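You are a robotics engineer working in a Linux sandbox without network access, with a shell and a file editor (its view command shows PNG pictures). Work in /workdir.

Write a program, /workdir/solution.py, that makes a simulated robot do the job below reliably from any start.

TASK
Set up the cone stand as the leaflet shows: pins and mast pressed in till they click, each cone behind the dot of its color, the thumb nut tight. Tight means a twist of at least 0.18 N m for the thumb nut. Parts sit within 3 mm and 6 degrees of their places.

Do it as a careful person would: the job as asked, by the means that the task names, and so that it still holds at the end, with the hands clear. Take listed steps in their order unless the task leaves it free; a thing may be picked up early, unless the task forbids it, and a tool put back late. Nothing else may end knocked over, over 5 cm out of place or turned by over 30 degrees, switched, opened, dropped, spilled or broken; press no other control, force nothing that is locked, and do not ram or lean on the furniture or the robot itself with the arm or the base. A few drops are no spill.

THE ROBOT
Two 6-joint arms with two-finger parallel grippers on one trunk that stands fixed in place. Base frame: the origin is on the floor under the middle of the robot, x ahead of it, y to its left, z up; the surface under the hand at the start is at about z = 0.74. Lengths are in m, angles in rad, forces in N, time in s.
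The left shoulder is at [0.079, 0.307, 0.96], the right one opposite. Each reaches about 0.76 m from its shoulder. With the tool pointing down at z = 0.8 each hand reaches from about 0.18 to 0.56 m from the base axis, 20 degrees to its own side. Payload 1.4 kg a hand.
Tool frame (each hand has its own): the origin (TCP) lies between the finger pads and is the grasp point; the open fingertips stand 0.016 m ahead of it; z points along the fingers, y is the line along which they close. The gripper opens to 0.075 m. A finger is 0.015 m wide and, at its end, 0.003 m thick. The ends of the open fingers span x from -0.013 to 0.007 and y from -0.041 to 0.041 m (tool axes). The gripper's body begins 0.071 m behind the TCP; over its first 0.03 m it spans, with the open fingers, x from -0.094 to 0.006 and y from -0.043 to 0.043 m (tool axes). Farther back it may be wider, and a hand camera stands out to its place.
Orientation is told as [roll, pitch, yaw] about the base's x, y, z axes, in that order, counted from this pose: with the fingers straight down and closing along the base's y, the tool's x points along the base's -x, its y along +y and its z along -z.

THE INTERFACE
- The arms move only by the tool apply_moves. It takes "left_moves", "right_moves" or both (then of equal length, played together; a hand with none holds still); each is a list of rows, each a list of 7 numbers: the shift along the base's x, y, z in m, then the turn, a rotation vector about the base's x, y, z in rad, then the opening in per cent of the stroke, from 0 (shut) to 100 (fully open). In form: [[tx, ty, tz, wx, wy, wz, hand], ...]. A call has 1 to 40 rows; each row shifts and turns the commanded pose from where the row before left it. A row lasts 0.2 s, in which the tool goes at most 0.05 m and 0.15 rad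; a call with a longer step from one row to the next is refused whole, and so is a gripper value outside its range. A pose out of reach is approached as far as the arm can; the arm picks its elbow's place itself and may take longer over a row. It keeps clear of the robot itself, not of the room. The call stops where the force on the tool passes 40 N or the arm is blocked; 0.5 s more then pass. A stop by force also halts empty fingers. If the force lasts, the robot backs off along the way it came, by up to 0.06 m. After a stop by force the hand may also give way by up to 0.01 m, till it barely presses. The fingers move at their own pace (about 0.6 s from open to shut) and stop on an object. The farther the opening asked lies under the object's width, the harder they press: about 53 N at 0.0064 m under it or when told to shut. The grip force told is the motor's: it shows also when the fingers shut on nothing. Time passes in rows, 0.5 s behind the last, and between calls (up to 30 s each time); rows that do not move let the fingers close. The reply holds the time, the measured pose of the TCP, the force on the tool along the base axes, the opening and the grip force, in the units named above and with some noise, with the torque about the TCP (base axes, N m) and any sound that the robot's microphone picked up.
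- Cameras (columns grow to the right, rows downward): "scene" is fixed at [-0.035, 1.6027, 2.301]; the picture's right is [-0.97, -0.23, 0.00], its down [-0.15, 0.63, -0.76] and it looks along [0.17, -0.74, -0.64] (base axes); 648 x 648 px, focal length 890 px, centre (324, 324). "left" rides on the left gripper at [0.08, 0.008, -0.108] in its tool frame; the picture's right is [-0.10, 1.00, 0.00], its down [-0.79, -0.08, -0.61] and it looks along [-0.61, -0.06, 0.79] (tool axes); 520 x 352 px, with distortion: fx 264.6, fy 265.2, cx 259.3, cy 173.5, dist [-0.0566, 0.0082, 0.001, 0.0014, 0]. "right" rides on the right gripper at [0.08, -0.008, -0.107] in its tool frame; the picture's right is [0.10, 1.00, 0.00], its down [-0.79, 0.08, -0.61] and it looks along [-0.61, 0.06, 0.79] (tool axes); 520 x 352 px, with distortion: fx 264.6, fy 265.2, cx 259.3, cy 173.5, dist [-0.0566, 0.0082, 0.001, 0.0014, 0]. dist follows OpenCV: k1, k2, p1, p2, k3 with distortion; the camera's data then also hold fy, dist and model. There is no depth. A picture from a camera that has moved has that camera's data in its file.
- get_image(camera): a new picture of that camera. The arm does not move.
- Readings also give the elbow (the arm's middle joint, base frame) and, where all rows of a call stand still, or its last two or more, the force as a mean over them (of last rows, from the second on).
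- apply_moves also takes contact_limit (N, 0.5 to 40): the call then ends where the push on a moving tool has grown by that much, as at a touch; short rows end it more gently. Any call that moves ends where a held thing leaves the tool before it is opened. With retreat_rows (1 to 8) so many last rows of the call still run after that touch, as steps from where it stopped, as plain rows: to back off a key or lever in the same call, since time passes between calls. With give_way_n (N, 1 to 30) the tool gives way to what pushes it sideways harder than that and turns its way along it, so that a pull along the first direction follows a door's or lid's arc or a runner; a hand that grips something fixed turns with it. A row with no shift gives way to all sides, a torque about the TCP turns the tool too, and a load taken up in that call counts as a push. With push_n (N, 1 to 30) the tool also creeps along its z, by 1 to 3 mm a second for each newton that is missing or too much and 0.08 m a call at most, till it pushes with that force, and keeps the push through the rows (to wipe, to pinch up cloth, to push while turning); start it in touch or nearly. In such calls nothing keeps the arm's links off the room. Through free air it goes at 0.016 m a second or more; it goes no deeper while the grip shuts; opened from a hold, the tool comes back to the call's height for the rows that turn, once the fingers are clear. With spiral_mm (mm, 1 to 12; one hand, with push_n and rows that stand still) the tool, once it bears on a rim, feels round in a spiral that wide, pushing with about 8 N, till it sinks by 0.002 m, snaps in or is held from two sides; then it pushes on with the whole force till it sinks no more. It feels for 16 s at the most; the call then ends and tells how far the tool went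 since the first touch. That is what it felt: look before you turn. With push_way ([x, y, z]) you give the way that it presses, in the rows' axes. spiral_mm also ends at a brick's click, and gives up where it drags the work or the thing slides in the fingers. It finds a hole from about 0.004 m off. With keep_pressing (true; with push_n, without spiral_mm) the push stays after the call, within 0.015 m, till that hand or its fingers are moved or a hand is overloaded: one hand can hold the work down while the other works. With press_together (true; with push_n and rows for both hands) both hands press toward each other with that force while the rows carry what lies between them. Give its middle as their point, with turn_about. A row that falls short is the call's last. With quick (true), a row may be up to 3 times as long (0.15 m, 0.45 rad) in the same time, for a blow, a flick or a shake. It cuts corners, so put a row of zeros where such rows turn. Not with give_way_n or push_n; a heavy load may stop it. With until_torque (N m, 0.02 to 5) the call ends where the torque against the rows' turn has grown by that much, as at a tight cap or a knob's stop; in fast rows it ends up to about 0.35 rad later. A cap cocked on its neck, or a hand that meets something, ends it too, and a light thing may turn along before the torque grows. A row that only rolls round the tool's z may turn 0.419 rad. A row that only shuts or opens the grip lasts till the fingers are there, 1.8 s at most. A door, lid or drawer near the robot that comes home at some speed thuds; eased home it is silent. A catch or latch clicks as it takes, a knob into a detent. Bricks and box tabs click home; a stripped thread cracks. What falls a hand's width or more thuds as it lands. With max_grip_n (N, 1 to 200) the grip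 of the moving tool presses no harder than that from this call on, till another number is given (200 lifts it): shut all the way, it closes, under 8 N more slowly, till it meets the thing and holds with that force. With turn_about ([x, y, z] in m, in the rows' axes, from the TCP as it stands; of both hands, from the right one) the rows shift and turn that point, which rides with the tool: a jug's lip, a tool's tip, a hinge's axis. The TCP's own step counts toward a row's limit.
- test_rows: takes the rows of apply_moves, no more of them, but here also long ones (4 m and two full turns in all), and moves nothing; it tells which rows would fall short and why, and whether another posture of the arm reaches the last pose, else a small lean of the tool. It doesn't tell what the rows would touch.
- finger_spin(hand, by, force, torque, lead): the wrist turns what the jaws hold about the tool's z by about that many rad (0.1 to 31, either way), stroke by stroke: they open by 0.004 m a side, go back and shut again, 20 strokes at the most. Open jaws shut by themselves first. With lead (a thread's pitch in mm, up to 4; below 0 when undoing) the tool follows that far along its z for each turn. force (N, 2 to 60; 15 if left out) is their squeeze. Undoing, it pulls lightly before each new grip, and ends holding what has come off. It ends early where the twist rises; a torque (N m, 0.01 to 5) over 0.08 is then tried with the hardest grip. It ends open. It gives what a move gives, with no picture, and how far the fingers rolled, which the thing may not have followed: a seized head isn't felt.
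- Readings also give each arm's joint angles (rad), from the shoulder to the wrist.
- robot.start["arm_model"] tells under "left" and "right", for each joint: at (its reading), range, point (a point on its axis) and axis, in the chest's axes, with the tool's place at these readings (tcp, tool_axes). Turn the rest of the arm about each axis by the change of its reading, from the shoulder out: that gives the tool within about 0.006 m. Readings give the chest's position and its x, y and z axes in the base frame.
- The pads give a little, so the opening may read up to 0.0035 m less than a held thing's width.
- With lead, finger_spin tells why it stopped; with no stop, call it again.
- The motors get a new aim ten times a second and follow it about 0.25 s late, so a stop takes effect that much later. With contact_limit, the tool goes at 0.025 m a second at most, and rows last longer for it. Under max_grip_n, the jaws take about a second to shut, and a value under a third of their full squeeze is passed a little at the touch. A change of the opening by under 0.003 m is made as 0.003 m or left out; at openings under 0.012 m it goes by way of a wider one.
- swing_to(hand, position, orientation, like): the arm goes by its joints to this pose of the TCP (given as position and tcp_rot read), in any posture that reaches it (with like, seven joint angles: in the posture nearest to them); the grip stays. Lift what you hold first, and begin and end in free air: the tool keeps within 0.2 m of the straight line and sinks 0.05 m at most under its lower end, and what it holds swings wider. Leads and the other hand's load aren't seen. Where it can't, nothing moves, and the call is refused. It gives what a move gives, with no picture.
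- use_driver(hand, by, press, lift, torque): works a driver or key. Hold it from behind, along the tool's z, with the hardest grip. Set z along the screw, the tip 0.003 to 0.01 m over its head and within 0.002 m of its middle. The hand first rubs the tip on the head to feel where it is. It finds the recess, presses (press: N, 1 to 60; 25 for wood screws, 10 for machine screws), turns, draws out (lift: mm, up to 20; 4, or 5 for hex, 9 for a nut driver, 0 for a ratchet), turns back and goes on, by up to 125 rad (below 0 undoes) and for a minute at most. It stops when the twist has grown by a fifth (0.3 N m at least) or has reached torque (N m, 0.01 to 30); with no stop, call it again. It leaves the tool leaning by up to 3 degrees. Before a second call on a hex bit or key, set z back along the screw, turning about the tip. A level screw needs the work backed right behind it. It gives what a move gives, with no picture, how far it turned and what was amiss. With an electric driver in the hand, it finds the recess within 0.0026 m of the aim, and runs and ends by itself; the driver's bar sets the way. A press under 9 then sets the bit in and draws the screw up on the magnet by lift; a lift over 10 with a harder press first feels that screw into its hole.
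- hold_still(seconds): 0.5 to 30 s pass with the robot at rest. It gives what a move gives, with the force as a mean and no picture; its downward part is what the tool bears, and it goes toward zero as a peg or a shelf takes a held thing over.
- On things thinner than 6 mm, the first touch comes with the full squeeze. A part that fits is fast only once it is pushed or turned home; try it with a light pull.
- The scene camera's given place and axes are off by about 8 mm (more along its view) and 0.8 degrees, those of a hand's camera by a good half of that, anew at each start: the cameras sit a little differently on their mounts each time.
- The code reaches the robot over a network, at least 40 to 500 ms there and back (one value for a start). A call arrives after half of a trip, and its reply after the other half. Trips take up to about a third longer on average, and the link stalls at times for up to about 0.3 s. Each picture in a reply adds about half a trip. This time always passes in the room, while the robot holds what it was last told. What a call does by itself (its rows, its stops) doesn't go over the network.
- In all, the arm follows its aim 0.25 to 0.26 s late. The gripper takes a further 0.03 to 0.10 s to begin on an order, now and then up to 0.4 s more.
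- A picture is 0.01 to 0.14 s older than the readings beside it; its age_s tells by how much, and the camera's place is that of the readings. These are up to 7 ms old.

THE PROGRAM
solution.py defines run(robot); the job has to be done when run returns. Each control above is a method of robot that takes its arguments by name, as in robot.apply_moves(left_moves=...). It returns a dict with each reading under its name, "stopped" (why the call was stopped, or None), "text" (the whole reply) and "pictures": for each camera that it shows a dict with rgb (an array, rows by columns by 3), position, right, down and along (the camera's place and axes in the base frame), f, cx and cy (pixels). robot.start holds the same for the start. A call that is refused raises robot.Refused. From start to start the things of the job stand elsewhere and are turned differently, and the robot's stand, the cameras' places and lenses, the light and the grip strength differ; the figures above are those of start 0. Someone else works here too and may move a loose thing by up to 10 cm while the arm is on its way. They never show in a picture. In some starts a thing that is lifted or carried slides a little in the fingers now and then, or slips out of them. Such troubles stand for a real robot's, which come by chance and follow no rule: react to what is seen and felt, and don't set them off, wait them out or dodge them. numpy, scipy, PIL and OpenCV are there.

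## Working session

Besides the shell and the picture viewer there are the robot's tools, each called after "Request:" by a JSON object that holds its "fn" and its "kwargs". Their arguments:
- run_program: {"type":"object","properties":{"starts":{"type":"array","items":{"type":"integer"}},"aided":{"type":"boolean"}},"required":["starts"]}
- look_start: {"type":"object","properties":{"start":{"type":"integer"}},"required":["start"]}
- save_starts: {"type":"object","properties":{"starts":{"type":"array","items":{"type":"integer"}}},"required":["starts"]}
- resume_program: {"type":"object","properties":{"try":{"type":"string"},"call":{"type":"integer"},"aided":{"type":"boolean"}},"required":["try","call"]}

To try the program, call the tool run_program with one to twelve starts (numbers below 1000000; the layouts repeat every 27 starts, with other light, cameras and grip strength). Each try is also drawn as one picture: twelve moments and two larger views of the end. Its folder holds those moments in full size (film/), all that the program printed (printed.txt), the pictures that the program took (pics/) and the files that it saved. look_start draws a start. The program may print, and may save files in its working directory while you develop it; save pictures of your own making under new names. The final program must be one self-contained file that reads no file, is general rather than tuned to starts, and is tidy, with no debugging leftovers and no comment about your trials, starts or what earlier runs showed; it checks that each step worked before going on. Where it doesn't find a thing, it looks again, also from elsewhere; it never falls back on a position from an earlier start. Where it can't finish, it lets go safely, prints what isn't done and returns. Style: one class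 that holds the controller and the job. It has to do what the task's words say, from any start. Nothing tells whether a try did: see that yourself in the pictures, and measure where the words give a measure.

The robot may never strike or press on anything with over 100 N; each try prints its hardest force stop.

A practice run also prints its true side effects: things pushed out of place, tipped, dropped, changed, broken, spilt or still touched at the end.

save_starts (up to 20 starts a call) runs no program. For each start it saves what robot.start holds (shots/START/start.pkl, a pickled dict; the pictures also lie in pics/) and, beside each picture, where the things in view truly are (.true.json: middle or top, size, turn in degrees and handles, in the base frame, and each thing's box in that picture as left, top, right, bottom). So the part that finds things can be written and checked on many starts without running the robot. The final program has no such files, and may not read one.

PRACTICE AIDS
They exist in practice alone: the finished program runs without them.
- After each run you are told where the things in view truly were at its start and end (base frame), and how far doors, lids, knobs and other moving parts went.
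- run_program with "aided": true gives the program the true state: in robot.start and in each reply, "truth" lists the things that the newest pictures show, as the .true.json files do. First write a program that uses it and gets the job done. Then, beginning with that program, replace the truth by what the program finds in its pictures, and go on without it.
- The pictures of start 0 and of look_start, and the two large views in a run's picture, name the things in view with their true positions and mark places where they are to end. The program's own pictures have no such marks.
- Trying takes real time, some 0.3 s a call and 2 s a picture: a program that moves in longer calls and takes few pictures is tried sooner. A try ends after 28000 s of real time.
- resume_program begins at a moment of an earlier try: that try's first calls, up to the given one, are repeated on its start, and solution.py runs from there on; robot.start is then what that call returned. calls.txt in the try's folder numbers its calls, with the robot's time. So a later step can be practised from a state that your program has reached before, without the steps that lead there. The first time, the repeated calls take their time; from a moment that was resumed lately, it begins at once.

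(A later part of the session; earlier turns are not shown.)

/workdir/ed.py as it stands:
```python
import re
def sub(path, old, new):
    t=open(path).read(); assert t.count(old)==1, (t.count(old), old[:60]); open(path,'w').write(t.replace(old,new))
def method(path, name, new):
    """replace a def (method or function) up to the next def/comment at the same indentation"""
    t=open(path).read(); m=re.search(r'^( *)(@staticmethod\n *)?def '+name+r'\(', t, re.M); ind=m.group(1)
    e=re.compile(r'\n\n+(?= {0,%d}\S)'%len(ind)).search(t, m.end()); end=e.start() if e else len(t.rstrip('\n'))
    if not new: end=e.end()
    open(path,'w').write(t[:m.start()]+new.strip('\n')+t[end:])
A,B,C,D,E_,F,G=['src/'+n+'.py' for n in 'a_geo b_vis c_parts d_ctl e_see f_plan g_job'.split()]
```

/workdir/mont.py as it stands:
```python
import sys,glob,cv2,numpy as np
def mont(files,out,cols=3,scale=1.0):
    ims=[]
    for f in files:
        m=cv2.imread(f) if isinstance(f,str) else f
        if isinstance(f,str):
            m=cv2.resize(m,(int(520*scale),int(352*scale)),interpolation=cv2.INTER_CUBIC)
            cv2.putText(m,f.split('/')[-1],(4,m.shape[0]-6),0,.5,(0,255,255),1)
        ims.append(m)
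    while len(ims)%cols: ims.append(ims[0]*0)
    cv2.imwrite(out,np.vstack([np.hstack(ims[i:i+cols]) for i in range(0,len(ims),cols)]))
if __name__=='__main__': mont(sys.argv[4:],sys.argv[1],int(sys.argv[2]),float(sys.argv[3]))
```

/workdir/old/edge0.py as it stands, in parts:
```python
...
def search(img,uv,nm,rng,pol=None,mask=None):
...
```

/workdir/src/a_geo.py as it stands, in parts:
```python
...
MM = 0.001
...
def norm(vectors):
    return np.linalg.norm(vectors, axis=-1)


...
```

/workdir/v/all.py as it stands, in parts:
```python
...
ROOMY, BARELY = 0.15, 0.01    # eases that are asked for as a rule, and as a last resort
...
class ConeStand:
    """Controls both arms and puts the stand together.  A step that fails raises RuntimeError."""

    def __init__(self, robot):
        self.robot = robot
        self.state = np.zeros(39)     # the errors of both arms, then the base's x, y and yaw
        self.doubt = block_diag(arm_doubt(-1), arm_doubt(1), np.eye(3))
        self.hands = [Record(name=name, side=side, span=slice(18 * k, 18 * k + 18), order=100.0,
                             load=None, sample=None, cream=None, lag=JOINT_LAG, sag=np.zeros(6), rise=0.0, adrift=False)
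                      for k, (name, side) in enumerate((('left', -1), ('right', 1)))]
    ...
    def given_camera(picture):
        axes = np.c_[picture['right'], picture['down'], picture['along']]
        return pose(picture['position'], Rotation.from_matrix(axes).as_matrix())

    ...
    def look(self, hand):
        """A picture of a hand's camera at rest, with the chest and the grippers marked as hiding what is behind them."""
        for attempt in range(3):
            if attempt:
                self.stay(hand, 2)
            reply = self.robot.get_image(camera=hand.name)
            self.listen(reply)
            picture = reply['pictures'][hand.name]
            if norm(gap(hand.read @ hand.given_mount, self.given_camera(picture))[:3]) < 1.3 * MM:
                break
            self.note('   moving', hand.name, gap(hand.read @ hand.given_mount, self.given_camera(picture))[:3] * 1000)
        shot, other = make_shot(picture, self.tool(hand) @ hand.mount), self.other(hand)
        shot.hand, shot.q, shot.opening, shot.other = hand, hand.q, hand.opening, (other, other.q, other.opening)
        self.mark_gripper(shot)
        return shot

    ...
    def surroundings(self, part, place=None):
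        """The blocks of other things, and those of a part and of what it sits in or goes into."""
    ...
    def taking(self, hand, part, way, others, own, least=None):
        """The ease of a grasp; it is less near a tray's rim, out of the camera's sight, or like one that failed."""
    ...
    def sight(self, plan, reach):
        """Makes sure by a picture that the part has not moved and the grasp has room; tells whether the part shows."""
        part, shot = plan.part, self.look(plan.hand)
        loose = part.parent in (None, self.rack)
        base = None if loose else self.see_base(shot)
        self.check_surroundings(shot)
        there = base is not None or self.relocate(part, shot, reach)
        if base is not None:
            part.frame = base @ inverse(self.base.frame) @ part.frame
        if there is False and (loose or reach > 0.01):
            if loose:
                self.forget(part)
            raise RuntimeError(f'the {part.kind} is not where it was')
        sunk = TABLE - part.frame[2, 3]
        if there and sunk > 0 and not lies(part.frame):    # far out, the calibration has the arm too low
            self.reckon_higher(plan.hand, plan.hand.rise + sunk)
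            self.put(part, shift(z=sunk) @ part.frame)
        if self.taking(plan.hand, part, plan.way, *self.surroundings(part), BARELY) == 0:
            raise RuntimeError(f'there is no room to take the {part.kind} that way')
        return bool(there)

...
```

View /workdir/v/a.png

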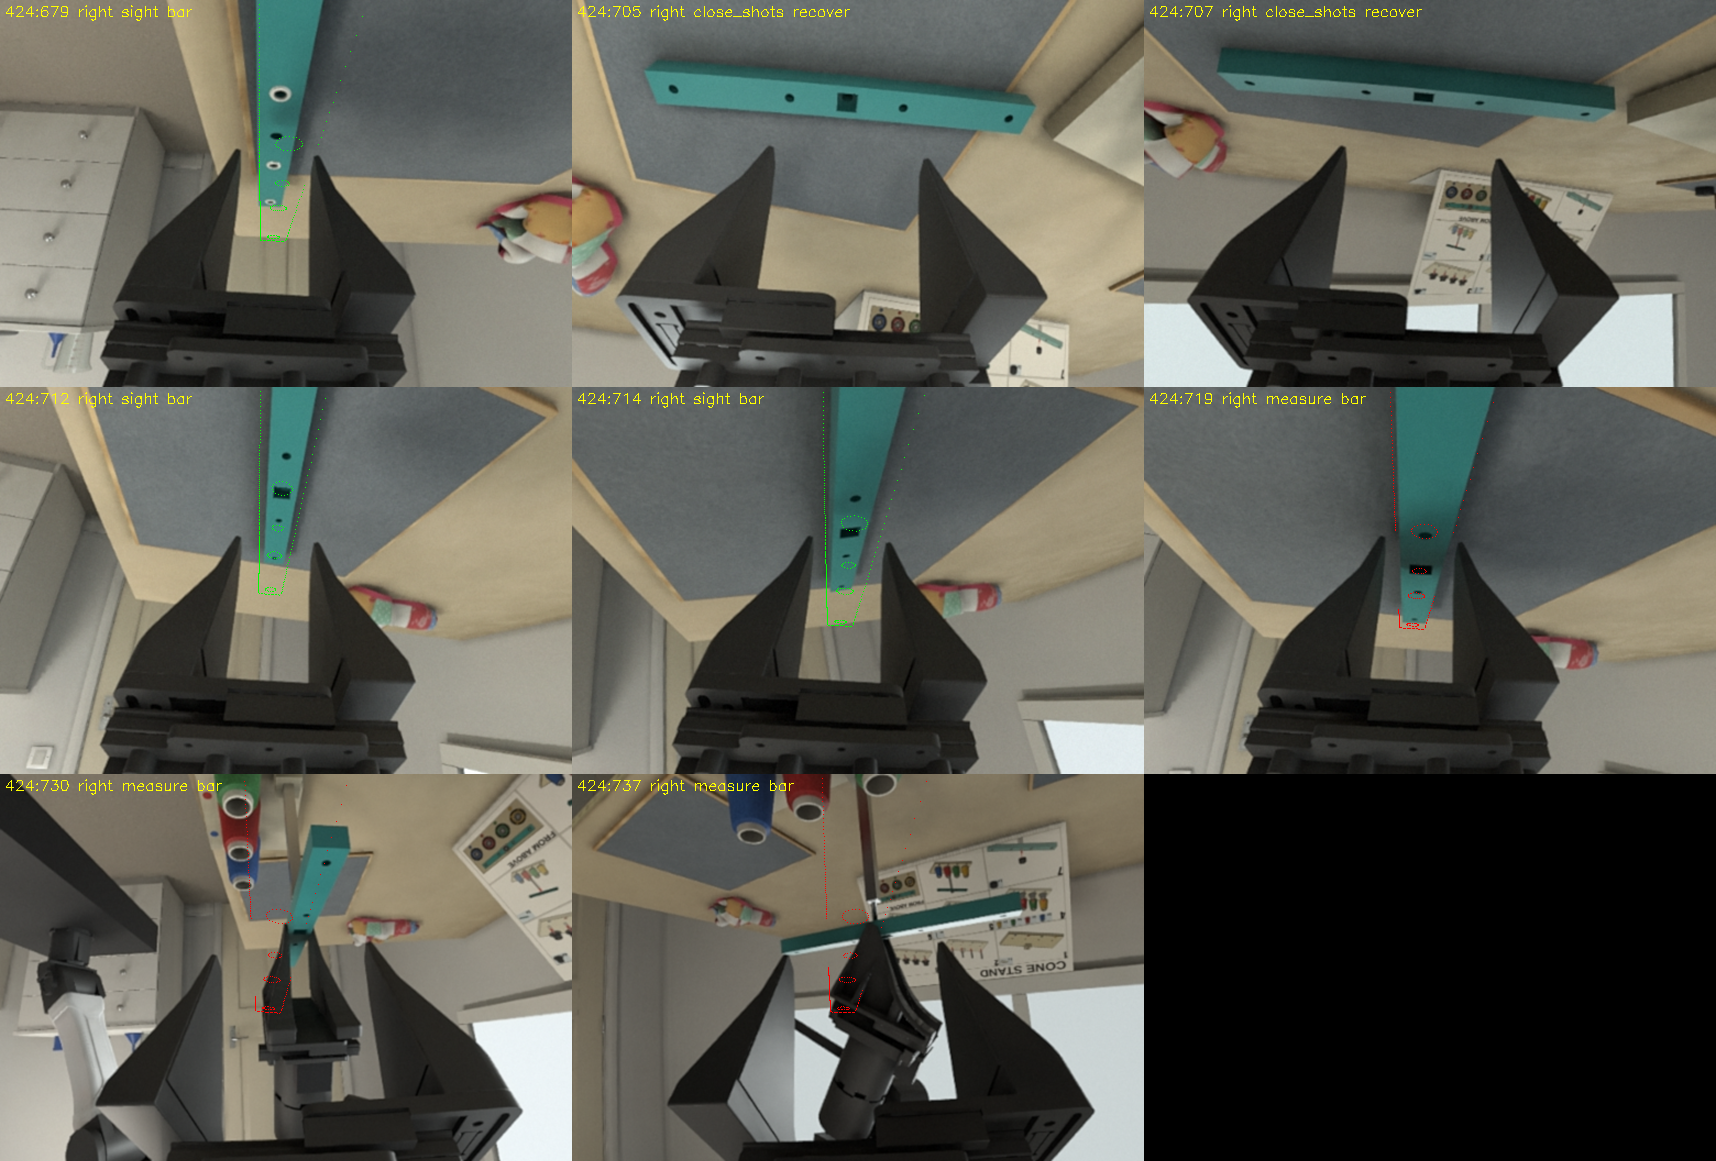

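```bash
cd /workdir; for r in 366 393 420 447 451 337 474; do echo "== $r"; grep -h "GRASP holder.*lean [45]\|TROUBLE\|stopped" runs/043_start$r/log.txt | cut -c1-200 | sed 's/RuntimeError//; s/follow 1 //' ; done; grep -c moving runs/043_*/log.txt | tr '\n' ' '; grep -n "def load" -A22 off.py
```

```text
== 366
[128 t226]    >> heard: snap | stopped in row 5 (left hand): the force on the tool passed its limit at 40 N (the readings are from after the stop); the commanded pose is now the measured one
[480 t747] GRASP holder  left az 105 lean 54 roll 0 past 0 ease 0.17 [730.3 248.3 743.2] yaw -89.9 tilt 0.4
[490 t770] TROUBLE ('there is no room to take the holder that way') ['fit_next:2537', 'take:2138', 'hold:2127', 'grasp:2686', 'grasp:2106', 'sight:2182']
[499 t790] GRASP holder  left az 60 lean 54 roll 17 past 0 ease 0.04 [744.  249.1 741. ] yaw -94.1 tilt 1.3
[520 t829] TROUBLE ('the holder does not show in the fingers') ['fit_next:2544', 'deliver:2693', 'deliver:2194', 'insert:2249', 'line_up:2281', 'measure:2698', 'measure:1813']
== 393
[398 t816] TROUBLE ('the holder has been moved') ['fit_next:2537', 'take:2138', 'hold:2127', 'grasp:2686', 'grasp:2102', 'sight:2169', 'check_surroundings:1729']
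[501 t1012] GRASP holder  left az 105 lean 54 roll 0 past 0 ease 0.17 [731.7 246.6 743.2] yaw -90.0 tilt 1.5
[509 t1037] TROUBLE ('the holder has been moved') ['fit_next:2537', 'take:2138', 'hold:2127', 'grasp:2686', 'grasp:2106', 'sight:2169', 'check_surroundings:1729']
[522 t1064] GRASP holder  left az 105 lean 50 roll -17 past 0 ease 0.08 [737.6 252.8 739.8] yaw -90.1 tilt 1.8
[531 t1084] TROUBLE ('there is no room to take the holder that way') ['fit_next:2537', 'take:2138', 'hold:2127', 'grasp:2686', 'grasp:2106', 'sight:2182']
[540 t1106] GRASP holder  left az 120 lean 50 roll -24 past 0 ease 0.04 [744.8 248.7 740. ] yaw -92.0 tilt 1.3
[553 t1137] TROUBLE ('the fingers did not close on the holder') ['fit_next:2537', 'take:2138', 'hold:2127', 'grasp:2686', 'grasp:2121']
[566 t1161] GRASP holder  left az 90 lean 50 roll 0 past 0 ease 0.23 [720.6 214.2 739.5] yaw -89.9 tilt 1.7
[575 t1181] TROUBLE ('there is no room to take the holder that way') ['fit_next:2537', 'take:2138', 'hold:2127', 'grasp:2686', 'grasp:2106', 'sight:2182']
[584 t1203] GRASP holder  left az 105 lean 50 roll -17 past 0 ease 0.10 [730.7 206.3 740.4] yaw -86.2 tilt 0.9
[602 t1238] TROUBLE ("a pose is out of the left arm's reach") ['fit_next:2544', 'deliver:2693', 'deliver:2194', 'insert:2249', 'line_up:2280', 'hover:2272', 'stroke:1216', 'joints_for:1091
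[640 t1333] TROUBLE ('the nut has been moved') ['fit_next:2537', 'take:2138', 'hold:2127', 'grasp:2686', 'grasp:2102', 'sight:2169', 'check_surroundings:1729']
== 420
[226 t416]    >> heard: snap | stopped in row 4 (left hand): the force on the tool passed its limit at 40 N (the readings are from after the stop); the commanded pose is now the measured one
[315 t571] TROUBLE ('the holder has been moved') ['fit_next:2537', 'take:2138', 'hold:2127', 'grasp:2686', 'grasp:2102', 'sight:2169', 'check_surroundings:1729']
[394 t703] GRASP holder  left az 105 lean 54 roll 9 past -9 ease 0.03 [731.4 245.3 743.5] yaw -90.0 tilt 2.0
[398 t717] TROUBLE ('there is no room to take the holder that way') ['fit_next:2537', 'take:2138', 'hold:2127', 'grasp:2686', 'grasp:2102', 'sight:2182']
[504 t958] GRASP holder  left az 105 lean 50 roll -17 past 0 ease 0.07 [739.8 250.2 740. ] yaw -88.1 tilt 1.7
[516 t987]    >> stopped in row 3 (left hand): the held thing left the tool; the commanded pose is now the measured one
[519 t993] TROUBLE ('the fingers did not close on the holder') ['fit_next:2537', 'take:2138', 'hold:2127', 'grasp:2686', 'grasp:2121']
[532 t1012] GRASP holder  left az 60 lean 46 roll 9 past 0 ease 0.30 [697.1 231.1 739.5] yaw -90.0 tilt 2.6
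== 447
[262 t437]    >> heard: snap | stopped in row 4 (left hand): the force on the tool passed its limit at 40 N (the readings are from after the stop); the commanded pose is now the measured one
[419 t683] GRASP holder  left az 105 lean 54 roll -9 past 0 ease 0.14 [733.6 246.1 744. ] yaw -89.8 tilt 1.6
[442 t730] GRASP holder  right az 60 lean 46 roll 0 past 0 ease 0.58 [426.1 214.  746.3] yaw 2.4 tilt 0.4
== 451
[80 t145]    >> stopped in row 21 (left hand): the held thing left the tool; the commanded pose is now the measured one
[80 t145] TROUBLE ('the holder has left the fingers') ['fit_next:2525', 'bring_base_near:2456', 'deliver:2693', 'deliver:2193', 'travel:1315', 'follow:1195', 'check_hold:2555']
[318 t541]    >> heard: snap | stopped in row 5 (left hand): the force on the tool passed its limit at 40 N (the readings are from after the stop); the commanded pose is now the measured one
[440 t726] GRASP holder  left az 75 lean 50 roll 0 past 0 ease 0.35 [694.8  42.6 741.9] yaw -90.5 tilt 0.3
== 337
[441 t682] GRASP holder  left az 120 lean 54 roll 17 past 0 ease 0.08 [663.9 275.2 742.7] yaw -90.1 tilt 9.8
[451 t706] TROUBLE ('there is no room to take the holder that way') ['fit_next:2537', 'take:2138', 'hold:2127', 'grasp:2686', 'grasp:2102', 'sight:2182']
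[460 t724] GRASP holder  left az 90 lean 41 roll 24 past 0 ease 0.07 [660.4 273.3 741.3] yaw -89.7 tilt 8.8
[467 t744] TROUBLE ('there is no room to take the holder that way') ['fit_next:2537', 'take:2138', 'hold:2127', 'grasp:2686', 'grasp:2106', 'sight:2182']
[476 t765] GRASP holder  left az 105 lean 54 roll 24 past 0 ease 0.05 [665.6 278.2 740. ] yaw -86.4 tilt 11.9
[493 t798]    >> stopped in row 22 (left hand): the held thing left the tool; the commanded pose is now the measured one
[493 t798] TROUBLE ('the holder has left the fingers') ['fit_next:2544', 'deliver:2693', 'deliver:2193', 'travel:1315', 'follow:1195', 'check_hold:2555']
== 474
[371 t676] GRASP holder  left az 105 lean 54 roll 9 past -5 ease 0.04 [728.8 245.2 743.9] yaw -89.7 tilt 0.8
[375 t691] TROUBLE ('there is no room to take the holder that way') ['fit_next:2537', 'take:2138', 'hold:2127', 'grasp:2686', 'grasp:2102', 'sight:2182']
[434 t805] GRASP holder  left az 105 lean 50 roll -17 past 0 ease 0.07 [739.6 251.1 740. ] yaw -90.9 tilt 1.3
[444 t831] TROUBLE ('there is no room to take the holder that way') ['fit_next:2537', 'take:2138', 'hold:2127', 'grasp:2686', 'grasp:2106', 'sight:2182']
[453 t851] GRASP holder  left az 60 lean 50 roll 24 past 0 ease 0.04 [743.3 248.4 740.2] yaw -97.0 tilt 1.0
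[478 t900] GRASP holder  right az 60 lean 46 roll 0 past 0 ease 0.59 [421.8 215.9 748. ] yaw -0.5 tilt 0.9
runs/043_start276/log.txt:4 runs/043_start337/log.txt:99 runs/043_start364/log.txt:12 runs/043_start366/log.txt:141 runs/043_start370/log.txt:0 runs/043_start393/log.txt:14 runs/043_start397/log.txt:32 runs/043_start420/log.txt:4 runs/043_start424/log.txt:4 runs/043_start447/log.txt:31 runs/043_start451/log.txt:62 runs/043_start474/log.txt:40 44:def load_survey(run,tags=('first','high','survey')):
45-    s=stand(run);L=load(run)['shots'];last=[r for r in L if r['tag']=='low'][0]
46-    s.state=wide(last['state']);s.colours=['yellow','green','red','blue'];s.put(s.base,on_table(*s.state[-3:]))
47-    for r in L: s.hands[r['hand']=='right'].mount=r['mount']
48-    shots=[toshot(s,r,True) for r in L if r['tag'] in tags]
49-    for h in s.hands: h.cream=np.median([np.median(sample(sh.smooth,px)[in_view(sh,px)],0) for sh in shots if sh.hand is h for px in[project(sh,carry(s.base.frame,PLAIN))] if in_view(sh,px).sum()>8],0)
50-    T={}
51-    for r in L:
52-        for t in r['truth']: T[t['name'],tuple(np.round(t['centre'][:2],2))]=t
53-    b=[t for t in T.values() if 'stand base' in t['name']][0]
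54-    G=s.base.frame@inverse(shift(*b['centre'][:2],TABLE)@spin((b['yaw']+90)*DEG))
55-    P=tparts(T.values())
56-    for p in P: p.frame=G@p.frame
57-    return s,shots,P
58-def true_things(k):
59-    T={}
60-    for c in('scene','left','right'):
61-        for th in json.load(open(f'shots/{k}/pics/000_{c}.true.json'))['things']: T[(th['name'],tuple(th['centre']))]=th
62-    return list(T.values())
63-def true_stand(k):
64-    s=stand(f'start{k}');T=true_things(k);P=tparts(T);s.colours=['yellow','green','red','blue'];s.ceiling=TRAY;s.places=s.all_places();s.rims=[floor(.7)]
65-    b=[t for t in T if 'stand base' in t['name']][0];s.put(s.base,shift(*b['centre'][:2],TABLE)@spin((b['yaw']+90)*DEG))
66-    pins=sorted([place_of(p.frame) for p in P if p.kind=='pin'],key=lambda p:p[1]);d=pins[-1]-pins[0]
--
74:def load_sv(k):
75-    s=stand(f'start{k}');s.__dict__.update(pickle.load(open(f'v/sv_start{k}.pkl','rb')));widen(s);s.block=s.parts[3];s.ceiling=TRAY;s.places=s.all_places();s.rims=s.rims or [floor(.7)]
76-    for p in s.parts: p.place=None;p.refits=0;p.moves=0
77-    for h in s.hands: h.q=s.joints(h,hand_pose((0.24,-0.45*h.side,1.03),-0.6*h.side,20*DEG));h.aim=h.read=s.tool(h)
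78-    return s
79-def topmap(s,sc=1):
80-    m=np.zeros(s.bare.shape+(3,),np.uint8);m[s.bare]=(90,140,170);m[s.tray]=(150,120,100)
81-    pts=np.c_[CELLS.reshape(-1,2)]
82-    for b in s.blocks():
83-        x,y,yaw,hx,hy,r,lo,hi=b;d=pts-(x,y)
84-        ins=np.hypot(np.maximum(abs(d@(math.cos(yaw),math.sin(yaw)))-hx,0),np.maximum(abs(d@(-math.sin(yaw),math.cos(yaw)))-hy,0))<=r
85-        ins=ins.reshape(m.shape[:2]);m[ins]=m[ins]*.4+np.array((255,255,255) if hi<.77 and hy>.14 else (0,0,200))*.6
86-    return cv2.resize(m[::-1,::-1],None,fx=sc,fy=sc,interpolation=cv2.INTER_NEAREST)
87-__main__.Part=Part
88-import types
89-sys.modules['partmod']=types.ModuleType('partmod');sys.modules['partmod'].Part=Part
90-def from_cp(path):  # noqa
91-    s=stand(path.split('/')[1]);s.__dict__.update(pickle.load(open(path,'rb')));widen(s);s.block=s.parts[3];s.failures=getattr(s,"failures",[]);s.levels=np.where(s.tray,TRAY,TABLE);[p.__dict__.setdefault("origin",None) for p in s.parts];return s
92-def at_shot(s,r):
93-    s.state=wide(r['state'])
94-    for h,m in zip(s.hands,r['mounts']): h.mount=m;h.load=None
95-    for p,d in zip(s.parts,r['parts']):
96-        p.frame,p.seat,p.grip,p.done=d['frame'],d['seat'],d['grip'],d['done'];p.hold=d.get('hold',p.grip);p.doubt=d.get("doubt");p.parent=None if d['parent'] is None else s.parts[d['parent']]
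```

```bash
cd /workdir && grep -h moving runs/043_start366/log.txt | head -8; grep -h moving runs/043_*/log.txt | python3 -c "
import sys,re,numpy as np
d=np.array([np.linalg.norm([float(x) for x in re.search(r'\[([^\[\]]*)\]\s*$',l)[1].split()]) for l in sys.stdin]);print(np.histogram(d,[1.3,1.5,1.7,2,2.5,3,5,20]))"; sed -n 1,43p off.py; sed -n 150,190p src/a_geo.py; sed -n 249,284p src/a_geo.py
```

```text
[32 t47]    moving right [1.1 0.8 0.9]
[34 t48]    moving right [1.1 0.8 1. ]
[36 t49]    moving right [1.1 0.9 0.9]
[75 t130]    moving right [0.6 0.6 1.1]
[133 t230]    moving right [0.8 0.8 0.6]
[135 t231]    moving right [0.8 0.8 0.7]
[137 t232]    moving right [0.8 0.8 0.7]
[155 t270]    moving right [0.8 1.  0.9]
(array([240, 125,  51,   5,   0,   2,   2]), array([ 1.3,  1.5,  1.7,  2. ,  2.5,  3. ,  5. , 20. ]))
import pickle,json,glob,sys,time,__main__
import os;_src=''.join(open(f).read() for f in sorted(glob.glob('/workdir/src/[a-z]_*.py')));open(f'/workdir/v/all{os.getpid()}','w').write(_src);os.replace(f'/workdir/v/all{os.getpid()}','/workdir/v/all.py');exec(compile(_src,'/workdir/v/all.py','exec'))
from shots import load
from mont import mont
np.set_printoptions(precision=1, suppress=True, linewidth=170)
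def show(f): return f'{place_of(f)*1000} yaw {heading(f)/DEG:.1f} tilt {tilt_of(f)/DEG:.1f}'
def wide(x): return x.copy() if len(x)==39 else np.r_[x[:15],0,0,0,x[15:30],0,0,0,x[30:]]
def widen(s):
    if len(s.state)==33:
        s.state=wide(s.state);k=np.r_[0:15,18:33,36:39];d=np.eye(39)*1e-12;d[np.ix_(k,k)]=s.doubt;s.doubt=d
        for i,h in enumerate(s.hands): h.span=slice(18*i,18*i+18)
def stand(run):
    class R: start=pickle.load(open(f'shots/{int(run.split("start")[1])%27}/start.pkl','rb'))
    return ConeStand(R)
def toshot(s,r,keep=False):
    h=s.hands[r['hand']=='right']
    if not keep: s.state=wide(r['state']); h.mount=r['mount']
    h.q=r['q'];h.opening=r['opening']
    sh=make_shot(dict(rgb=r['rgb'],f=r['f'][0],fy=r['f'][1],cx=r['c'][0],cy=r['c'][1],dist=r['lens']),np.eye(4));sh.hand=h;sh.q=r['q'];sh.opening=r['opening'];o=s.other(h);oq=r.get('oq');oq=s.joints(o,r['other']) if oq is None else oq;o.q=oq;o.opening=r.get('oo',.075);sh.other=(o,oq,o.opening);s.mark_gripper(sh);sh.rec=r
    return sh
def draw(sh,items,sc=2,crop=None,hidden=None):
    m=cv2.resize(sh.rgb[...,::-1].copy(),None,fx=sc,fy=sc,interpolation=cv2.INTER_CUBIC)
    for frame,outline,col in items:
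        _,px,_,_=trace(sh,frame,outline)
        for p,v in zip(px,in_view(sh,px,hidden)):
            if v: cv2.circle(m,tuple(np.int32((p+.5)*sc-.5+.5)),1,col,-1) if sc>2.5 else m.__setitem__((int((p[1]+.5)*sc),int((p[0]+.5)*sc)),col)
    if crop is not None:
        u,v,r=crop;M=np.float32([[1,0,-(u-r)*sc],[0,1,-(v-r)*sc]]).round();m=cv2.warpAffine(m,M,(int(2*r*sc),int(2*r*sc)))
    return m
KINDS = {'spool pin': 'pin', 'square mast': 'mast', 'cone holder': 'holder', 'thread guide bar': 'bar', 'thumb nut': 'nut'}
def tparts(truth):
    out=[]
    for t in truth or ():
        kind='cone' if t['name'].endswith('thread cone') else KINDS.get(t['name'])
        if kind:
            p=Part(kind,t['name'].split()[0] if kind=='cone' else None);p.frame=shift(*t['centre'])@spin((t['yaw']+90)*DEG)@shift(z=-t['size'][2]/2);p.tilt=t['tilt'];out.append(p)
    return out
def residuals(sh,frame,outline,hidden=None,reach=3):
    pts,px,n,sd=trace(sh,frame,outline);o,c=find_edges(sh,px,n,sd,reach);v=in_view(sh,px,hidden)&(c>.08)
    d=carry(inverse(sh.camera),pts)[:,2]
    return carry(inverse(frame),pts)[v]*1000,(o*d/265*1000)[v],(n)[v]
import os
def survey_runs(): return [r for r in sorted(os.listdir('runs')) if r[:3] in('017','018','019') and os.path.getsize(f'runs/{r}/log.pkl')>3e6]
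    return np.array([0.06, -0.3 * side, 0.96])


def rest_pose(side):
    return hand_pose((0.24, -0.45 * side, 1.03), -0.6 * side, 20 * DEG)


def forward(side, q):
    """Tool pose, joint places and joint axes for six joint angles."""
    first = turn((0, 0, side * q[0]))
    upper = first @ turn((0, q[1], 0))
    fore = upper @ turn((0, q[2] - math.pi / 2, 0))
    wrist = fore @ turn((0, q[3], 0))
    swung = wrist @ turn((0, 0, side * (math.pi / 2 - q[4])))
    tool = swung @ turn((side * q[5], 0, 0)) @ TOOL_AXES
    places = np.cumsum([shoulder(side), SHOULDER_OUT * first[:, 0], UPPER_ARM * upper[:, 2],
                        fore @ (FOREARM[0], 0, FOREARM[1]), WRIST * wrist[:, 0], 0 * UP], axis=0)
    axes = np.array([side * UP, *[first[:, 1]] * 3, -side * wrist[:, 2], side * swung[:, 0]])
    return pose(places[5] + tool @ WRIST_TO_TOOL, tool), places, axes


def backward(side, tool):
    """Joint angles for a tool pose, or None if it is too far."""
    wrist = carry(tool, -WRIST_TO_TOOL) - shoulder(side)
    swing = math.atan2(wrist[1], wrist[0])
    m = turn((0, 0, -swing)) @ tool[:3, :3] @ TOOL_AXES.T
    pitch = math.atan2(-m[2, 0], m[0, 0])
    out = math.hypot(wrist[0], wrist[1]) - SHOULDER_OUT - WRIST * math.cos(pitch)
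    up = wrist[2] + WRIST * math.sin(pitch)
    fore = math.hypot(*FOREARM)
    cosine = (out * out + up * up - UPPER_ARM ** 2 - fore ** 2) / (2 * UPPER_ARM * fore)
    if abs(cosine) > 1:
        return None
    bend = math.acos(cosine)
    q2 = math.atan2(out, up) - math.atan2(fore * math.sin(bend), UPPER_ARM + fore * cosine)
    q3 = bend + math.atan2(FOREARM[1], FOREARM[0])
    return np.array([side * swing, q2, q3, pitch - q2 - q3 + math.pi / 2,
                     math.pi / 2 - side * math.asin(max(-1.0, min(1.0, m[1, 0]))),
                     side * math.atan2(-m[1, 2], m[1, 1])])


    balls += [(x, y, -85, 20) for x in (-12, -44, -76) for y in (-28, 0, 28)]
    balls += [(-44, 0, -125, 35), (-44, 0, -165, 38), (-95, 0, -165, 35)]
    balls += [(x, 0, -118, 9) for x in (0, 20, 40, 60)] + [(88, 0, -118, 19)]
    return np.array(balls) * MM


def block(frame, half_x, half_y, radius, low, high):
    """An upright obstacle with a rounded rectangle as its footprint."""
    return [*frame[:2, 3], heading(frame), half_x, half_y, radius, low, high]


def floor(height):
    return block(shift(0.6), 0.45, 1.2, 0.0, 0.6, height)


def clearance(balls, blocks):
    """Least distance from any of the balls to any of the blocks."""
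    x, y, yaw, half_x, half_y, radius, low, high = np.asarray(blocks).T
    dx, dy, z = balls[:, :1] - x, balls[:, 1:2] - y, balls[:, 2:3]
    along = np.maximum(abs(dx * np.cos(yaw) + dy * np.sin(yaw)) - half_x, 0)
    across = np.maximum(abs(dy * np.cos(yaw) - dx * np.sin(yaw)) - half_y, 0)
    beside, above = np.hypot(along, across) - radius, np.maximum(low - z, z - high)
    outside = np.hypot(np.maximum(beside, 0), np.maximum(above, 0))
    return (outside + np.minimum(np.maximum(beside, above), 0) - balls[:, 3:]).min()


def apart(balls, others):
    """Least distance between two sets of balls."""
    return (norm(balls[:, None, :3] - others[:, :3]) - balls[:, 3:] - others[:, 3]).min()


def limb_balls(side, q):
    """Balls along the forearm and the hand, as wide as the robot keeps its arms apart."""
    flange, places, _ = forward(side, q)
    line = [*np.linspace(places[2], places[3], 7), *np.linspace(places[4], carry(flange, (-0.044, 0, -0.09)), 4)]
    return np.c_[line, np.full(len(line), 0.075)]
```

```bash
cd /workdir && cat > e37.py <<'EOF'
from ed import *
sub(D,"self.given_camera(picture))[:3]) < 1.3 * MM:","self.given_camera(picture))[:3]) < 2.1 * MM:")
sub(G,"        if self.taking(plan.hand, part, plan.way, *self.surroundings(part), BARELY) == 0:",
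      "        if reach > 0.01 and self.taking(plan.hand, part, plan.way, *self.surroundings(part), BARELY) == 0:")
EOF
python3 e37.py; sed -n 128,149p src/a_geo.py; grep -n "^def \|^class " src/a_geo.py src/b_vis.py | cut -c1-150; grep -n "def evidence" -A14 src/b_vis.py;  grep -n "def sighting" -A12 src/b_vis.py; cat shots.py | head -20; ls old
```

```text
def hand_pose(position, yaw, lean):
    """Tool pose that faces along yaw, with the fingers leaning forward from straight down."""
    return pose(position, turn(UP * yaw) @ turn([0, -lean, 0]) @ FINGERS_DOWN)


# -------------------------------------------------------------------------------------- arm

SHOULDER_OUT, UPPER_ARM, FOREARM, WRIST = 0.02, 0.264, (0.245, 0.06), 0.074
WRIST_TO_TOOL = np.array([0.044, 0.0, 0.1663])
TOOL_AXES = np.array([[0, 0, 1.0], [0, 1, 0], [-1, 0, 0]])
JOINT_LOW = np.array([-2.0, -1.535, 0.035, -1.535, 0.035, -2.059])
JOINT_HIGH = np.array([2.0, 2.059, 3.054, 1.535, 3.106, 2.059])
JOINT_LAG = np.array([6, 13, 10, 10, 10, 8]) * 1e-3   # how far friction keeps each joint behind
JOINT_STIFFNESS = np.array([80, 80, 80, 10, 10, 10.0])
# An arm's errors, and how large they may be: the joints' offsets, three joints' sag under the arm's
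# weight, the tool's six-vector and the shoulder's shift.
ARM_ERRORS = np.r_[15, 20, 12, 50, 40, 50, 3, 3, 3, 2, 1, 3, 8, 4, 12, 30, 30, 30] * 1e-3


def shoulder(side):
    """Where the first joint's axis is; side is 1 for the right arm and -1 for the left."""
src/a_geo.py:28:def turn(vector):
src/a_geo.py:33:def turn_of(matrix):
src/a_geo.py:38:def pose(position=(0, 0, 0), rotation=np.eye(3)):
src/a_geo.py:44:def shift(x=0.0, y=0.0, z=0.0):
src/a_geo.py:48:def spin(angle):
src/a_geo.py:52:def about_x(angle):
src/a_geo.py:56:def about_y(angle):
src/a_geo.py:60:def on_table(x, y, yaw):
src/a_geo.py:64:def nudge(step):
src/a_geo.py:69:def gap(start, end):
src/a_geo.py:75:def inverse(frame):
src/a_geo.py:79:def carry(frame, points):
src/a_geo.py:83:def place_of(frame):
src/a_geo.py:87:def heading(frame):
src/a_geo.py:91:def tilt_of(frame):
src/a_geo.py:95:def lies(frame):
src/a_geo.py:100:def wrap(angle, period=2 * math.pi):
src/a_geo.py:104:def norm(vectors):
src/a_geo.py:108:def unit(vectors):
src/a_geo.py:112:def skew(v):
src/a_geo.py:116:def transport(frame):
src/a_geo.py:122:def spread(*sigmas):
src/a_geo.py:129:def hand_pose(position, yaw, lean):
src/a_geo.py:148:def shoulder(side):
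src/a_geo.py:153:def rest_pose(side):
src/a_geo.py:157:def forward(side, q):
src/a_geo.py:171:def backward(side, tool):
src/a_geo.py:191:def joint_room(q):
src/a_geo.py:198:def lead_for(side, q, point, force):
src/a_geo.py:204:def weight_torques(q):
src/a_geo.py:212:def joint_errors(errors, q):
src/a_geo.py:217:def true_tool(side, errors, q):
src/a_geo.py:221:def arm_doubt(side):
src/a_geo.py:229:def read_joints(side, errors, tool):
src/a_geo.py:243:def hand_balls(opening):
src/a_geo.py:255:def block(frame, half_x, half_y, radius, low, high):
src/a_geo.py:260:def floor(height):
src/a_geo.py:264:def clearance(balls, blocks):
src/a_geo.py:275:def apart(balls, others):
src/a_geo.py:280:def limb_balls(side, q):
src/b_vis.py:4:def make_shot(picture, camera):
src/b_vis.py:16:def project(shot, points):
src/b_vis.py:29:def rays(shot, pixels):
src/b_vis.py:36:def on_level(shot, pixels, height):
src/b_vis.py:42:def sample(layer, pixels):
src/b_vis.py:48:def in_view(shot, pixels, hidden=None):
src/b_vis.py:56:def cover(mask, shot, points, border=2):
src/b_vis.py:67:def line(start, end, count, shade=0):
src/b_vis.py:73:def arc(centre, radius, count, shade=0, middle=0.0, half=math.pi):
src/b_vis.py:79:def frame_lines(centre, half_x, half_y, counts, shade=0):
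src/b_vis.py:84:def trace(shot, frame, outline):
src/b_vis.py:93:def edge_strength(shot, pixels, normals, shades):
src/b_vis.py:102:def best_shift(views, frames, outline, offsets):
src/b_vis.py:116:def grid(step, *reaches):
src/b_vis.py:121:def find_edges(shot, pixels, normals, shades, reach):
src/b_vis.py:137:def sighting(shot, hidden, outline, frame, lever=np.eye(6)):
src/b_vis.py:142:def adjust(sights, doubt, reaches=(5, 4, 3, 2, 2)):
src/b_vis.py:184:def fit_outline(view, outline, start, doubt, reaches=(4, 3, 2, 2)):
src/b_vis.py:204:def finger_outline(side):
src/b_vis.py:211:def gripper_pieces(opening):
src/b_vis.py:244:def base_outline(eye):
src/b_vis.py:252:def base_marks(shot):
src/b_vis.py:277:def find_base(shot, colours=None):
src/b_vis.py:306:def fit_points(shot, start, points, pixels):
137:def sighting(shot, hidden, outline, frame, lever=np.eye(6)):
138-    """An outline that should show at a pose in a shot; the lever turns the unknowns into its move."""
139-    return Record(shot=shot, hidden=hidden, outline=outline, frame=frame, lever=lever)
140-
141-
142-def adjust(sights, doubt, reaches=(5, 4, 3, 2, 2)):
143-    """Finds the unknowns that lay all sights' outlines on edges; doubt is their covariance before.
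144-
145-    Light and blur make things look a little wider or slimmer, so each sight's swell is fitted too.
146-    Returns the unknowns and their covariance.  Each sight is left with its fitted pose, the count of
147-    its points in view, and the number and the share of those that found an edge.
148-    """
149-    size = len(doubt)
import sys,pickle,cv2,numpy as np
from mont import mont
class Lazy(dict):
    def __missing__(s,k):
        if k!='rgb': raise KeyError(k)
        return (cv2.imread(s['path']) if s['path'] else cv2.imdecode(s['jpg'],1))[...,::-1].copy()
def load(run): 
    L=pickle.load(open(f'runs/{run}/log.pkl','rb'))
    for s in L['shots']:
        if 'png' in s: s['rgb']=cv2.imdecode(s['png'],1)
    import glob,os
    fs=sorted([f for f in glob.glob(f'runs/{run}/pics/*.png') if not os.path.basename(f).startswith('000')],key=lambda f:int(os.path.basename(f).split('_')[0]))
    fs+=[None]*len(L['shots'])
    J=sum([pickle.load(open(f,'rb')) for f in sorted(glob.glob(f'runs/{run}/jpegs*.pkl'))],[])+[None]*len(fs)
    L['shots']=[Lazy(s,run=run,path=f,jpg=j) for s,f,j in zip(L['shots'],fs,J)]
    return L
if __name__=='__main__':
    L=load(sys.argv[1])['shots'];sel=eval('np.r_['+sys.argv[2]+']') if len(sys.argv)>2 else range(len(L))
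    cols=int(sys.argv[3]) if len(sys.argv)>3 else 3;sc=float(sys.argv[4]) if len(sys.argv)>4 else 1
    crop=eval(sys.argv[5]) if len(sys.argv)>5 else None
e1.py
e2.py
edge0.py
kin0.py
solution_036.py
src_019
src_024
src_027
src_031
src_032
src_034
src_036
src_037
src_040
src_042
src_pre025
src_pre_mount
t1.py
t10.py
t11.py
t12.py
t13.py
t14.py
t15.py
t16.py
t17.py
t18.py
t19.py
t2.py
t20.py
t21.py
t3.py
t4.py
t5.py
t6.py
t7.py
t8.py
t9.py
x1.py
x2.py
x3.py
x4.py
x5.py
x6.py
x7.py
x8.py
x9.py
xlib.py
```

```bash
cd /workdir && python3 - <<'EOF'
t=open('shots.py').read()
t=t.replace("    fs+=[None]*len(L['shots'])\n","    fs=(fs if len(fs)==len(L['shots']) else [])+[None]*len(L['shots'])\n")
open('shots.py','w').write(t)
EOF
sed -n 62,203p src/b_vis.py; sed -n 235,332p src/c_parts.py | grep -n "def evidence" -A14; sed -n 95,99p src/a_geo.py; cat x11.py | head -60
```

```text
# An outline is an array of rows (point, tangent, shade).  Seen from the camera, it runs
# counterclockwise round what it bounds; shade is 1 where that is darker than its surround,
# -1 where it is lighter and 0 where it may be either.

def line(start, end, count, shade=0):
    start, end = np.array(start, float), np.array(end, float)
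    steps = (np.arange(count)[:, None] + 1) / (count + 1)
    return np.c_[start + steps * (end - start), np.tile([*unit(end - start), shade], (count, 1))]


def arc(centre, radius, count, shade=0, middle=0.0, half=math.pi):
    angles = middle + half * (2 * np.arange(count) + 1 - count) / count
    out = np.c_[np.cos(angles), np.sin(angles), np.zeros(count)]
    return np.c_[centre + radius * out, np.cross(UP, out), np.full(count, shade)]


def frame_lines(centre, half_x, half_y, counts, shade=0):
    corners = centre + np.array([[1, -1, 0], [1, 1, 0], [-1, 1, 0], [-1, -1, 0]]) * (half_x, half_y, 0)
    return np.vstack([line(corners[i], corners[(i + 1) % 4], counts[i % 2], shade) for i in range(4)])


def trace(shot, frame, outline):
    """Points, pixels, outward normals and shades of an outline at a pose."""
    rows = outline(carry(inverse(frame), place_of(shot.camera)))
    points = carry(frame, rows[:, :3])
    pixels = project(shot, points)
    along = unit(project(shot, points + 1e-4 * rows[:, 3:6] @ frame[:3, :3].T) - pixels)
    return points, pixels, np.c_[-along[:, 1], along[:, 0]], rows[:, 6]


def edge_strength(shot, pixels, normals, shades):
    """0 to 1: how clearly an edge of the right direction and shade lies at each pixel."""
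    du, dv = sample(shot.slope_u, pixels), sample(shot.slope_v, pixels)
    across = du * normals[:, :1] + dv * normals[:, 1:]
    along = dv * normals[:, :1] - du * normals[:, 1:]
    right_way = across.sum(-1) * shades >= 0
    return np.clip((norm(across) - 0.7 * norm(along)) * right_way / 0.08, 0, 1)


def best_shift(views, frames, outline, offsets):
    """The pose, among all shifted by the offsets, whose outline lies best on edges in the views."""
    def scores(frame, shot, hidden):
        points, _, normals, shades = trace(shot, frame, outline)
        pixels = project(shot, points + offsets[:, None])
        seen = in_view(shot, pixels, hidden)
        return (edge_strength(shot, pixels, normals, shades) * seen).sum(1) / (
            0.7 * seen.sum(1) + 0.3 * seen.sum(1).max() + 1)

    table = np.array([sum(scores(frame, *view) for view in views) for frame in frames])
    row, column = np.unravel_index(table.argmax(), table.shape)
    return pose(offsets[column]) @ frames[row]


def grid(step, *reaches):
    axes = [np.arange(-round(reach / step), round(reach / step) + 1) * step for reach in reaches]
    return np.stack(np.meshgrid(*axes), -1).reshape(-1, len(reaches))


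def find_edges(shot, pixels, normals, shades, reach):
    """Offset along each normal of the strongest edge within reach, and its contrast."""
    steps = np.arange(-reach - 1, reach + 1.01, 0.5)
    profile = sample(shot.smooth, pixels[:, None] + steps[:, None] * normals[:, None])
    rise = profile[:, 2:] - profile[:, :-2]
    height = norm(rise) * (rise.sum(-1) * shades[:, None] >= 0)
    steps = steps[1:-1]
    peak = (height[:, 1:-1] >= height[:, :-2]) & (height[:, 1:-1] >= height[:, 2:])
    best = (peak * height[:, 1:-1] / (1 + (steps[1:-1] / reach) ** 2)).argmax(1)
    rows = np.arange(len(pixels))
    before, top, after = height[rows, best], height[rows, best + 1], height[rows, best + 2]
    offsets = steps[best + 1] + 0.25 * (before - after) / np.minimum(before - 2 * top + after, -1e-6)
    found = peak[rows, best]
    return np.where(found, offsets, 0), found * top / (profile[rows, best + 2].mean(-1) + 15)


def sighting(shot, hidden, outline, frame, lever=np.eye(6)):
    """An outline that should show at a pose in a shot; the lever turns the unknowns into its move."""
    return Record(shot=shot, hidden=hidden, outline=outline, frame=frame, lever=lever)


def adjust(sights, doubt, reaches=(5, 4, 3, 2, 2)):
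    """Finds the unknowns that lay all sights' outlines on edges; doubt is their covariance before.

    Light and blur make things look a little wider or slimmer, so each sight's swell is fitted too.
    Returns the unknowns and their covariance.  Each sight is left with its fitted pose, the count of
    its points in view, and the number and the share of those that found an edge.
    """
    size = len(doubt)
    known = block_diag(np.linalg.inv(doubt), np.eye(len(sights)) / 0.6 ** 2)
    state = np.zeros(len(known))

    def misses(k, extra=0.0):
        sight = sights[k]
        frame = sight.frame @ nudge(sight.lever @ state[:size] + extra)
        return ((project(sight.shot, carry(frame, sight.points)) - sight.goals) * sight.normals).sum(1) + state[size + k]

    for reach in reaches:
        for sight in sights:
            frame = sight.frame @ nudge(sight.lever @ state[:size])
            points, pixels, normals, shades = trace(sight.shot, frame, sight.outline)
            offsets, contrast = find_edges(sight.shot, pixels, normals, shades, reach)
            seen = in_view(sight.shot, pixels, sight.hidden)
            sight.points, sight.normals = carry(inverse(frame), points)[seen], normals[seen]
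            sight.goals = (pixels + offsets[:, None] * normals)[seen]
            sight.trust = np.clip((contrast[seen] - 0.03) / 0.12, 0, 1)
        for _ in range(3):
            information, pull = known, known @ state
            for k, sight in enumerate(sights):
                miss = misses(k)
                slopes = np.zeros((len(state), len(miss)))
                slopes[:size] = sight.lever.T @ [(misses(k, 1e-5 * axis) - miss) / 1e-5 for axis in np.eye(6)]
                slopes[size + k] = 1
                weighted = slopes * sight.trust / (1 + (3 * miss / reach) ** 2) ** 2 / 0.6 ** 2
                information, pull = information + weighted @ slopes.T, pull + weighted @ miss
            state = state - np.linalg.solve(information, pull)
            state[size:] = np.clip(state[size:], -1, 1)
    for k, sight in enumerate(sights):
        sight.count, sight.hits = len(sight.trust), int(((abs(misses(k)) < 0.8) & (sight.trust > 0.15)).sum())
        sight.share, sight.frame = sight.hits / max(sight.count, 1), sight.frame @ nudge(sight.lever @ state[:size])
    return state[:size], np.linalg.inv(information)[:size, :size]


def fit_outline(view, outline, start, doubt, reaches=(4, 3, 2, 2)):
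    """Fits one outline in a view, which is a shot and the mask of what is hidden in it."""
    fit = sighting(*view, outline, start)
    fit.doubt = adjust([fit], doubt, reaches)[1]
    return fit


# ---------------------------------------------------------------------------------- gripper

# The open fingers' outline as the left camera sees it (mm, tool frame); the right is its mirror.
FINGER_CORNERS = np.array([
    (7.5, -66.3, -63.7), (7.0, -45.0, -11.6), (7.0, -40.2, 15.8), (6.0, -37.9, 16.3),
    (-6.0, -37.4, 15.0), (-60.5, -39.7, -52.4), (-67.2, 41.2, -46.7), (-6.0, 37.4, 14.3),
    (5.6, 37.9, 16.9), (6.9, 40.2, 16.1), (7.2, 45.0, -11.9), (7.2, 62.4, -53.4),
    (8.5, 2.8, -64.3), (7.9, 27.5, -63.9)]) * MM
FINGER_EDGES = [(0, 1, 10), (1, 2, 6), (2, 3, 2), (3, 4, 3), (4, 5, 14), (6, 7, 14), (7, 8, 3),
                (8, 9, 2), (9, 10, 6), (10, 11, 10), (12, 13, 6)]
STROKE = 0.075


24:def evidence(sights, own, rival):
25-    """How well fitted outlines lie on edges after one move, counting only where they would not after a rival one."""
26-    total = 0.0
27-    for sight in sights:
28-        _, pixels, normals, shades = trace(sight.shot, sight.frame @ own, sight.outline)
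29-        distinct = norm(pixels[:, None] - trace(sight.shot, sight.frame @ rival, sight.outline)[1]).min(1) > 2
30-        offsets, contrast = find_edges(sight.shot, pixels, normals, shades, 2)
31-        total += (((contrast > 0.06) & (abs(offsets) < 1.2)) - 0.4) @ (distinct & in_view(sight.shot, pixels, sight.hidden))
32-    return total
33-
34-
35-def fuse(fits):
36-    """One pose from fits in several shots, whose cameras are each a little off."""
37-    fits = sorted(fits, key=lambda fit: -fit.share)
38-    best, information, pull = fits[0], 0, 0
def lies(frame):
    """Whether a pose is that of a thing on its side."""
    return tilt_of(frame) > 50 * DEG



# the bar is tipped onto its edge and its back, and then has to be righted
LIMIT = 1500; MAX_TROUBLES = 8; ATTEMPTS = 4
class Tipper(Dev):
    goal = None
    def spare_places(s, part, keep_out=()):
        if s.goal is None or part is not s.bar: return super().spare_places(part, keep_out)
        posture = shift(z=0.016) @ about_y(s.goal * DEG) @ shift(z=-0.008)
        return [new_place('bar', None, seat) for yaw in range(0, 360, 45) for seat in s.free_seats(part, spin(yaw * DEG) @ posture, keep_out)[:5]]
    def inspect(s, part):
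        s.note('INSPECT', part.kind, show(part.frame), s.error(part))
        ok = super().inspect(part); s.note('  inspected', ok, show(part.frame), s.error(part)); return ok
def run(robot):
    s = Tipper(robot)
    try:
        s.survey(); bar = s.bar; back = False
        for k in range(7):
            def step():
                s.find_lost(); t = tilt_of(bar.frame) / DEG
                s.goal = None if back or k > 3 else 63 if t < 50 else 140
                if s.goal is None and t < 50: raise Stop
                if bar.hand: s.deliver(bar, s.spare_place(bar)); s.find_lost(); return
                plan = s.spare_plan(bar, []); s.least = BARELY; plan = plan or s.spare_plan(bar, []); s.least = ROOMY
                if plan is None: print('no plan from', round(t)); raise Stop
                s.take(plan); s.deliver(bar, plan.place); s.find_lost()
                print(f'from {t:.0f} via {tilt_of(plan.place.seat)/DEG:.0f} ease {plan.ease:.2f}:', s.error(bar))
            s.persist(step); back |= tilt_of(bar.frame) > 135 * DEG
    except Stop: pass
    except Exception as e: print('CRASH', repr(e)); s.note('CRASH', traceback.format_exc())
    finally: s.save()
```

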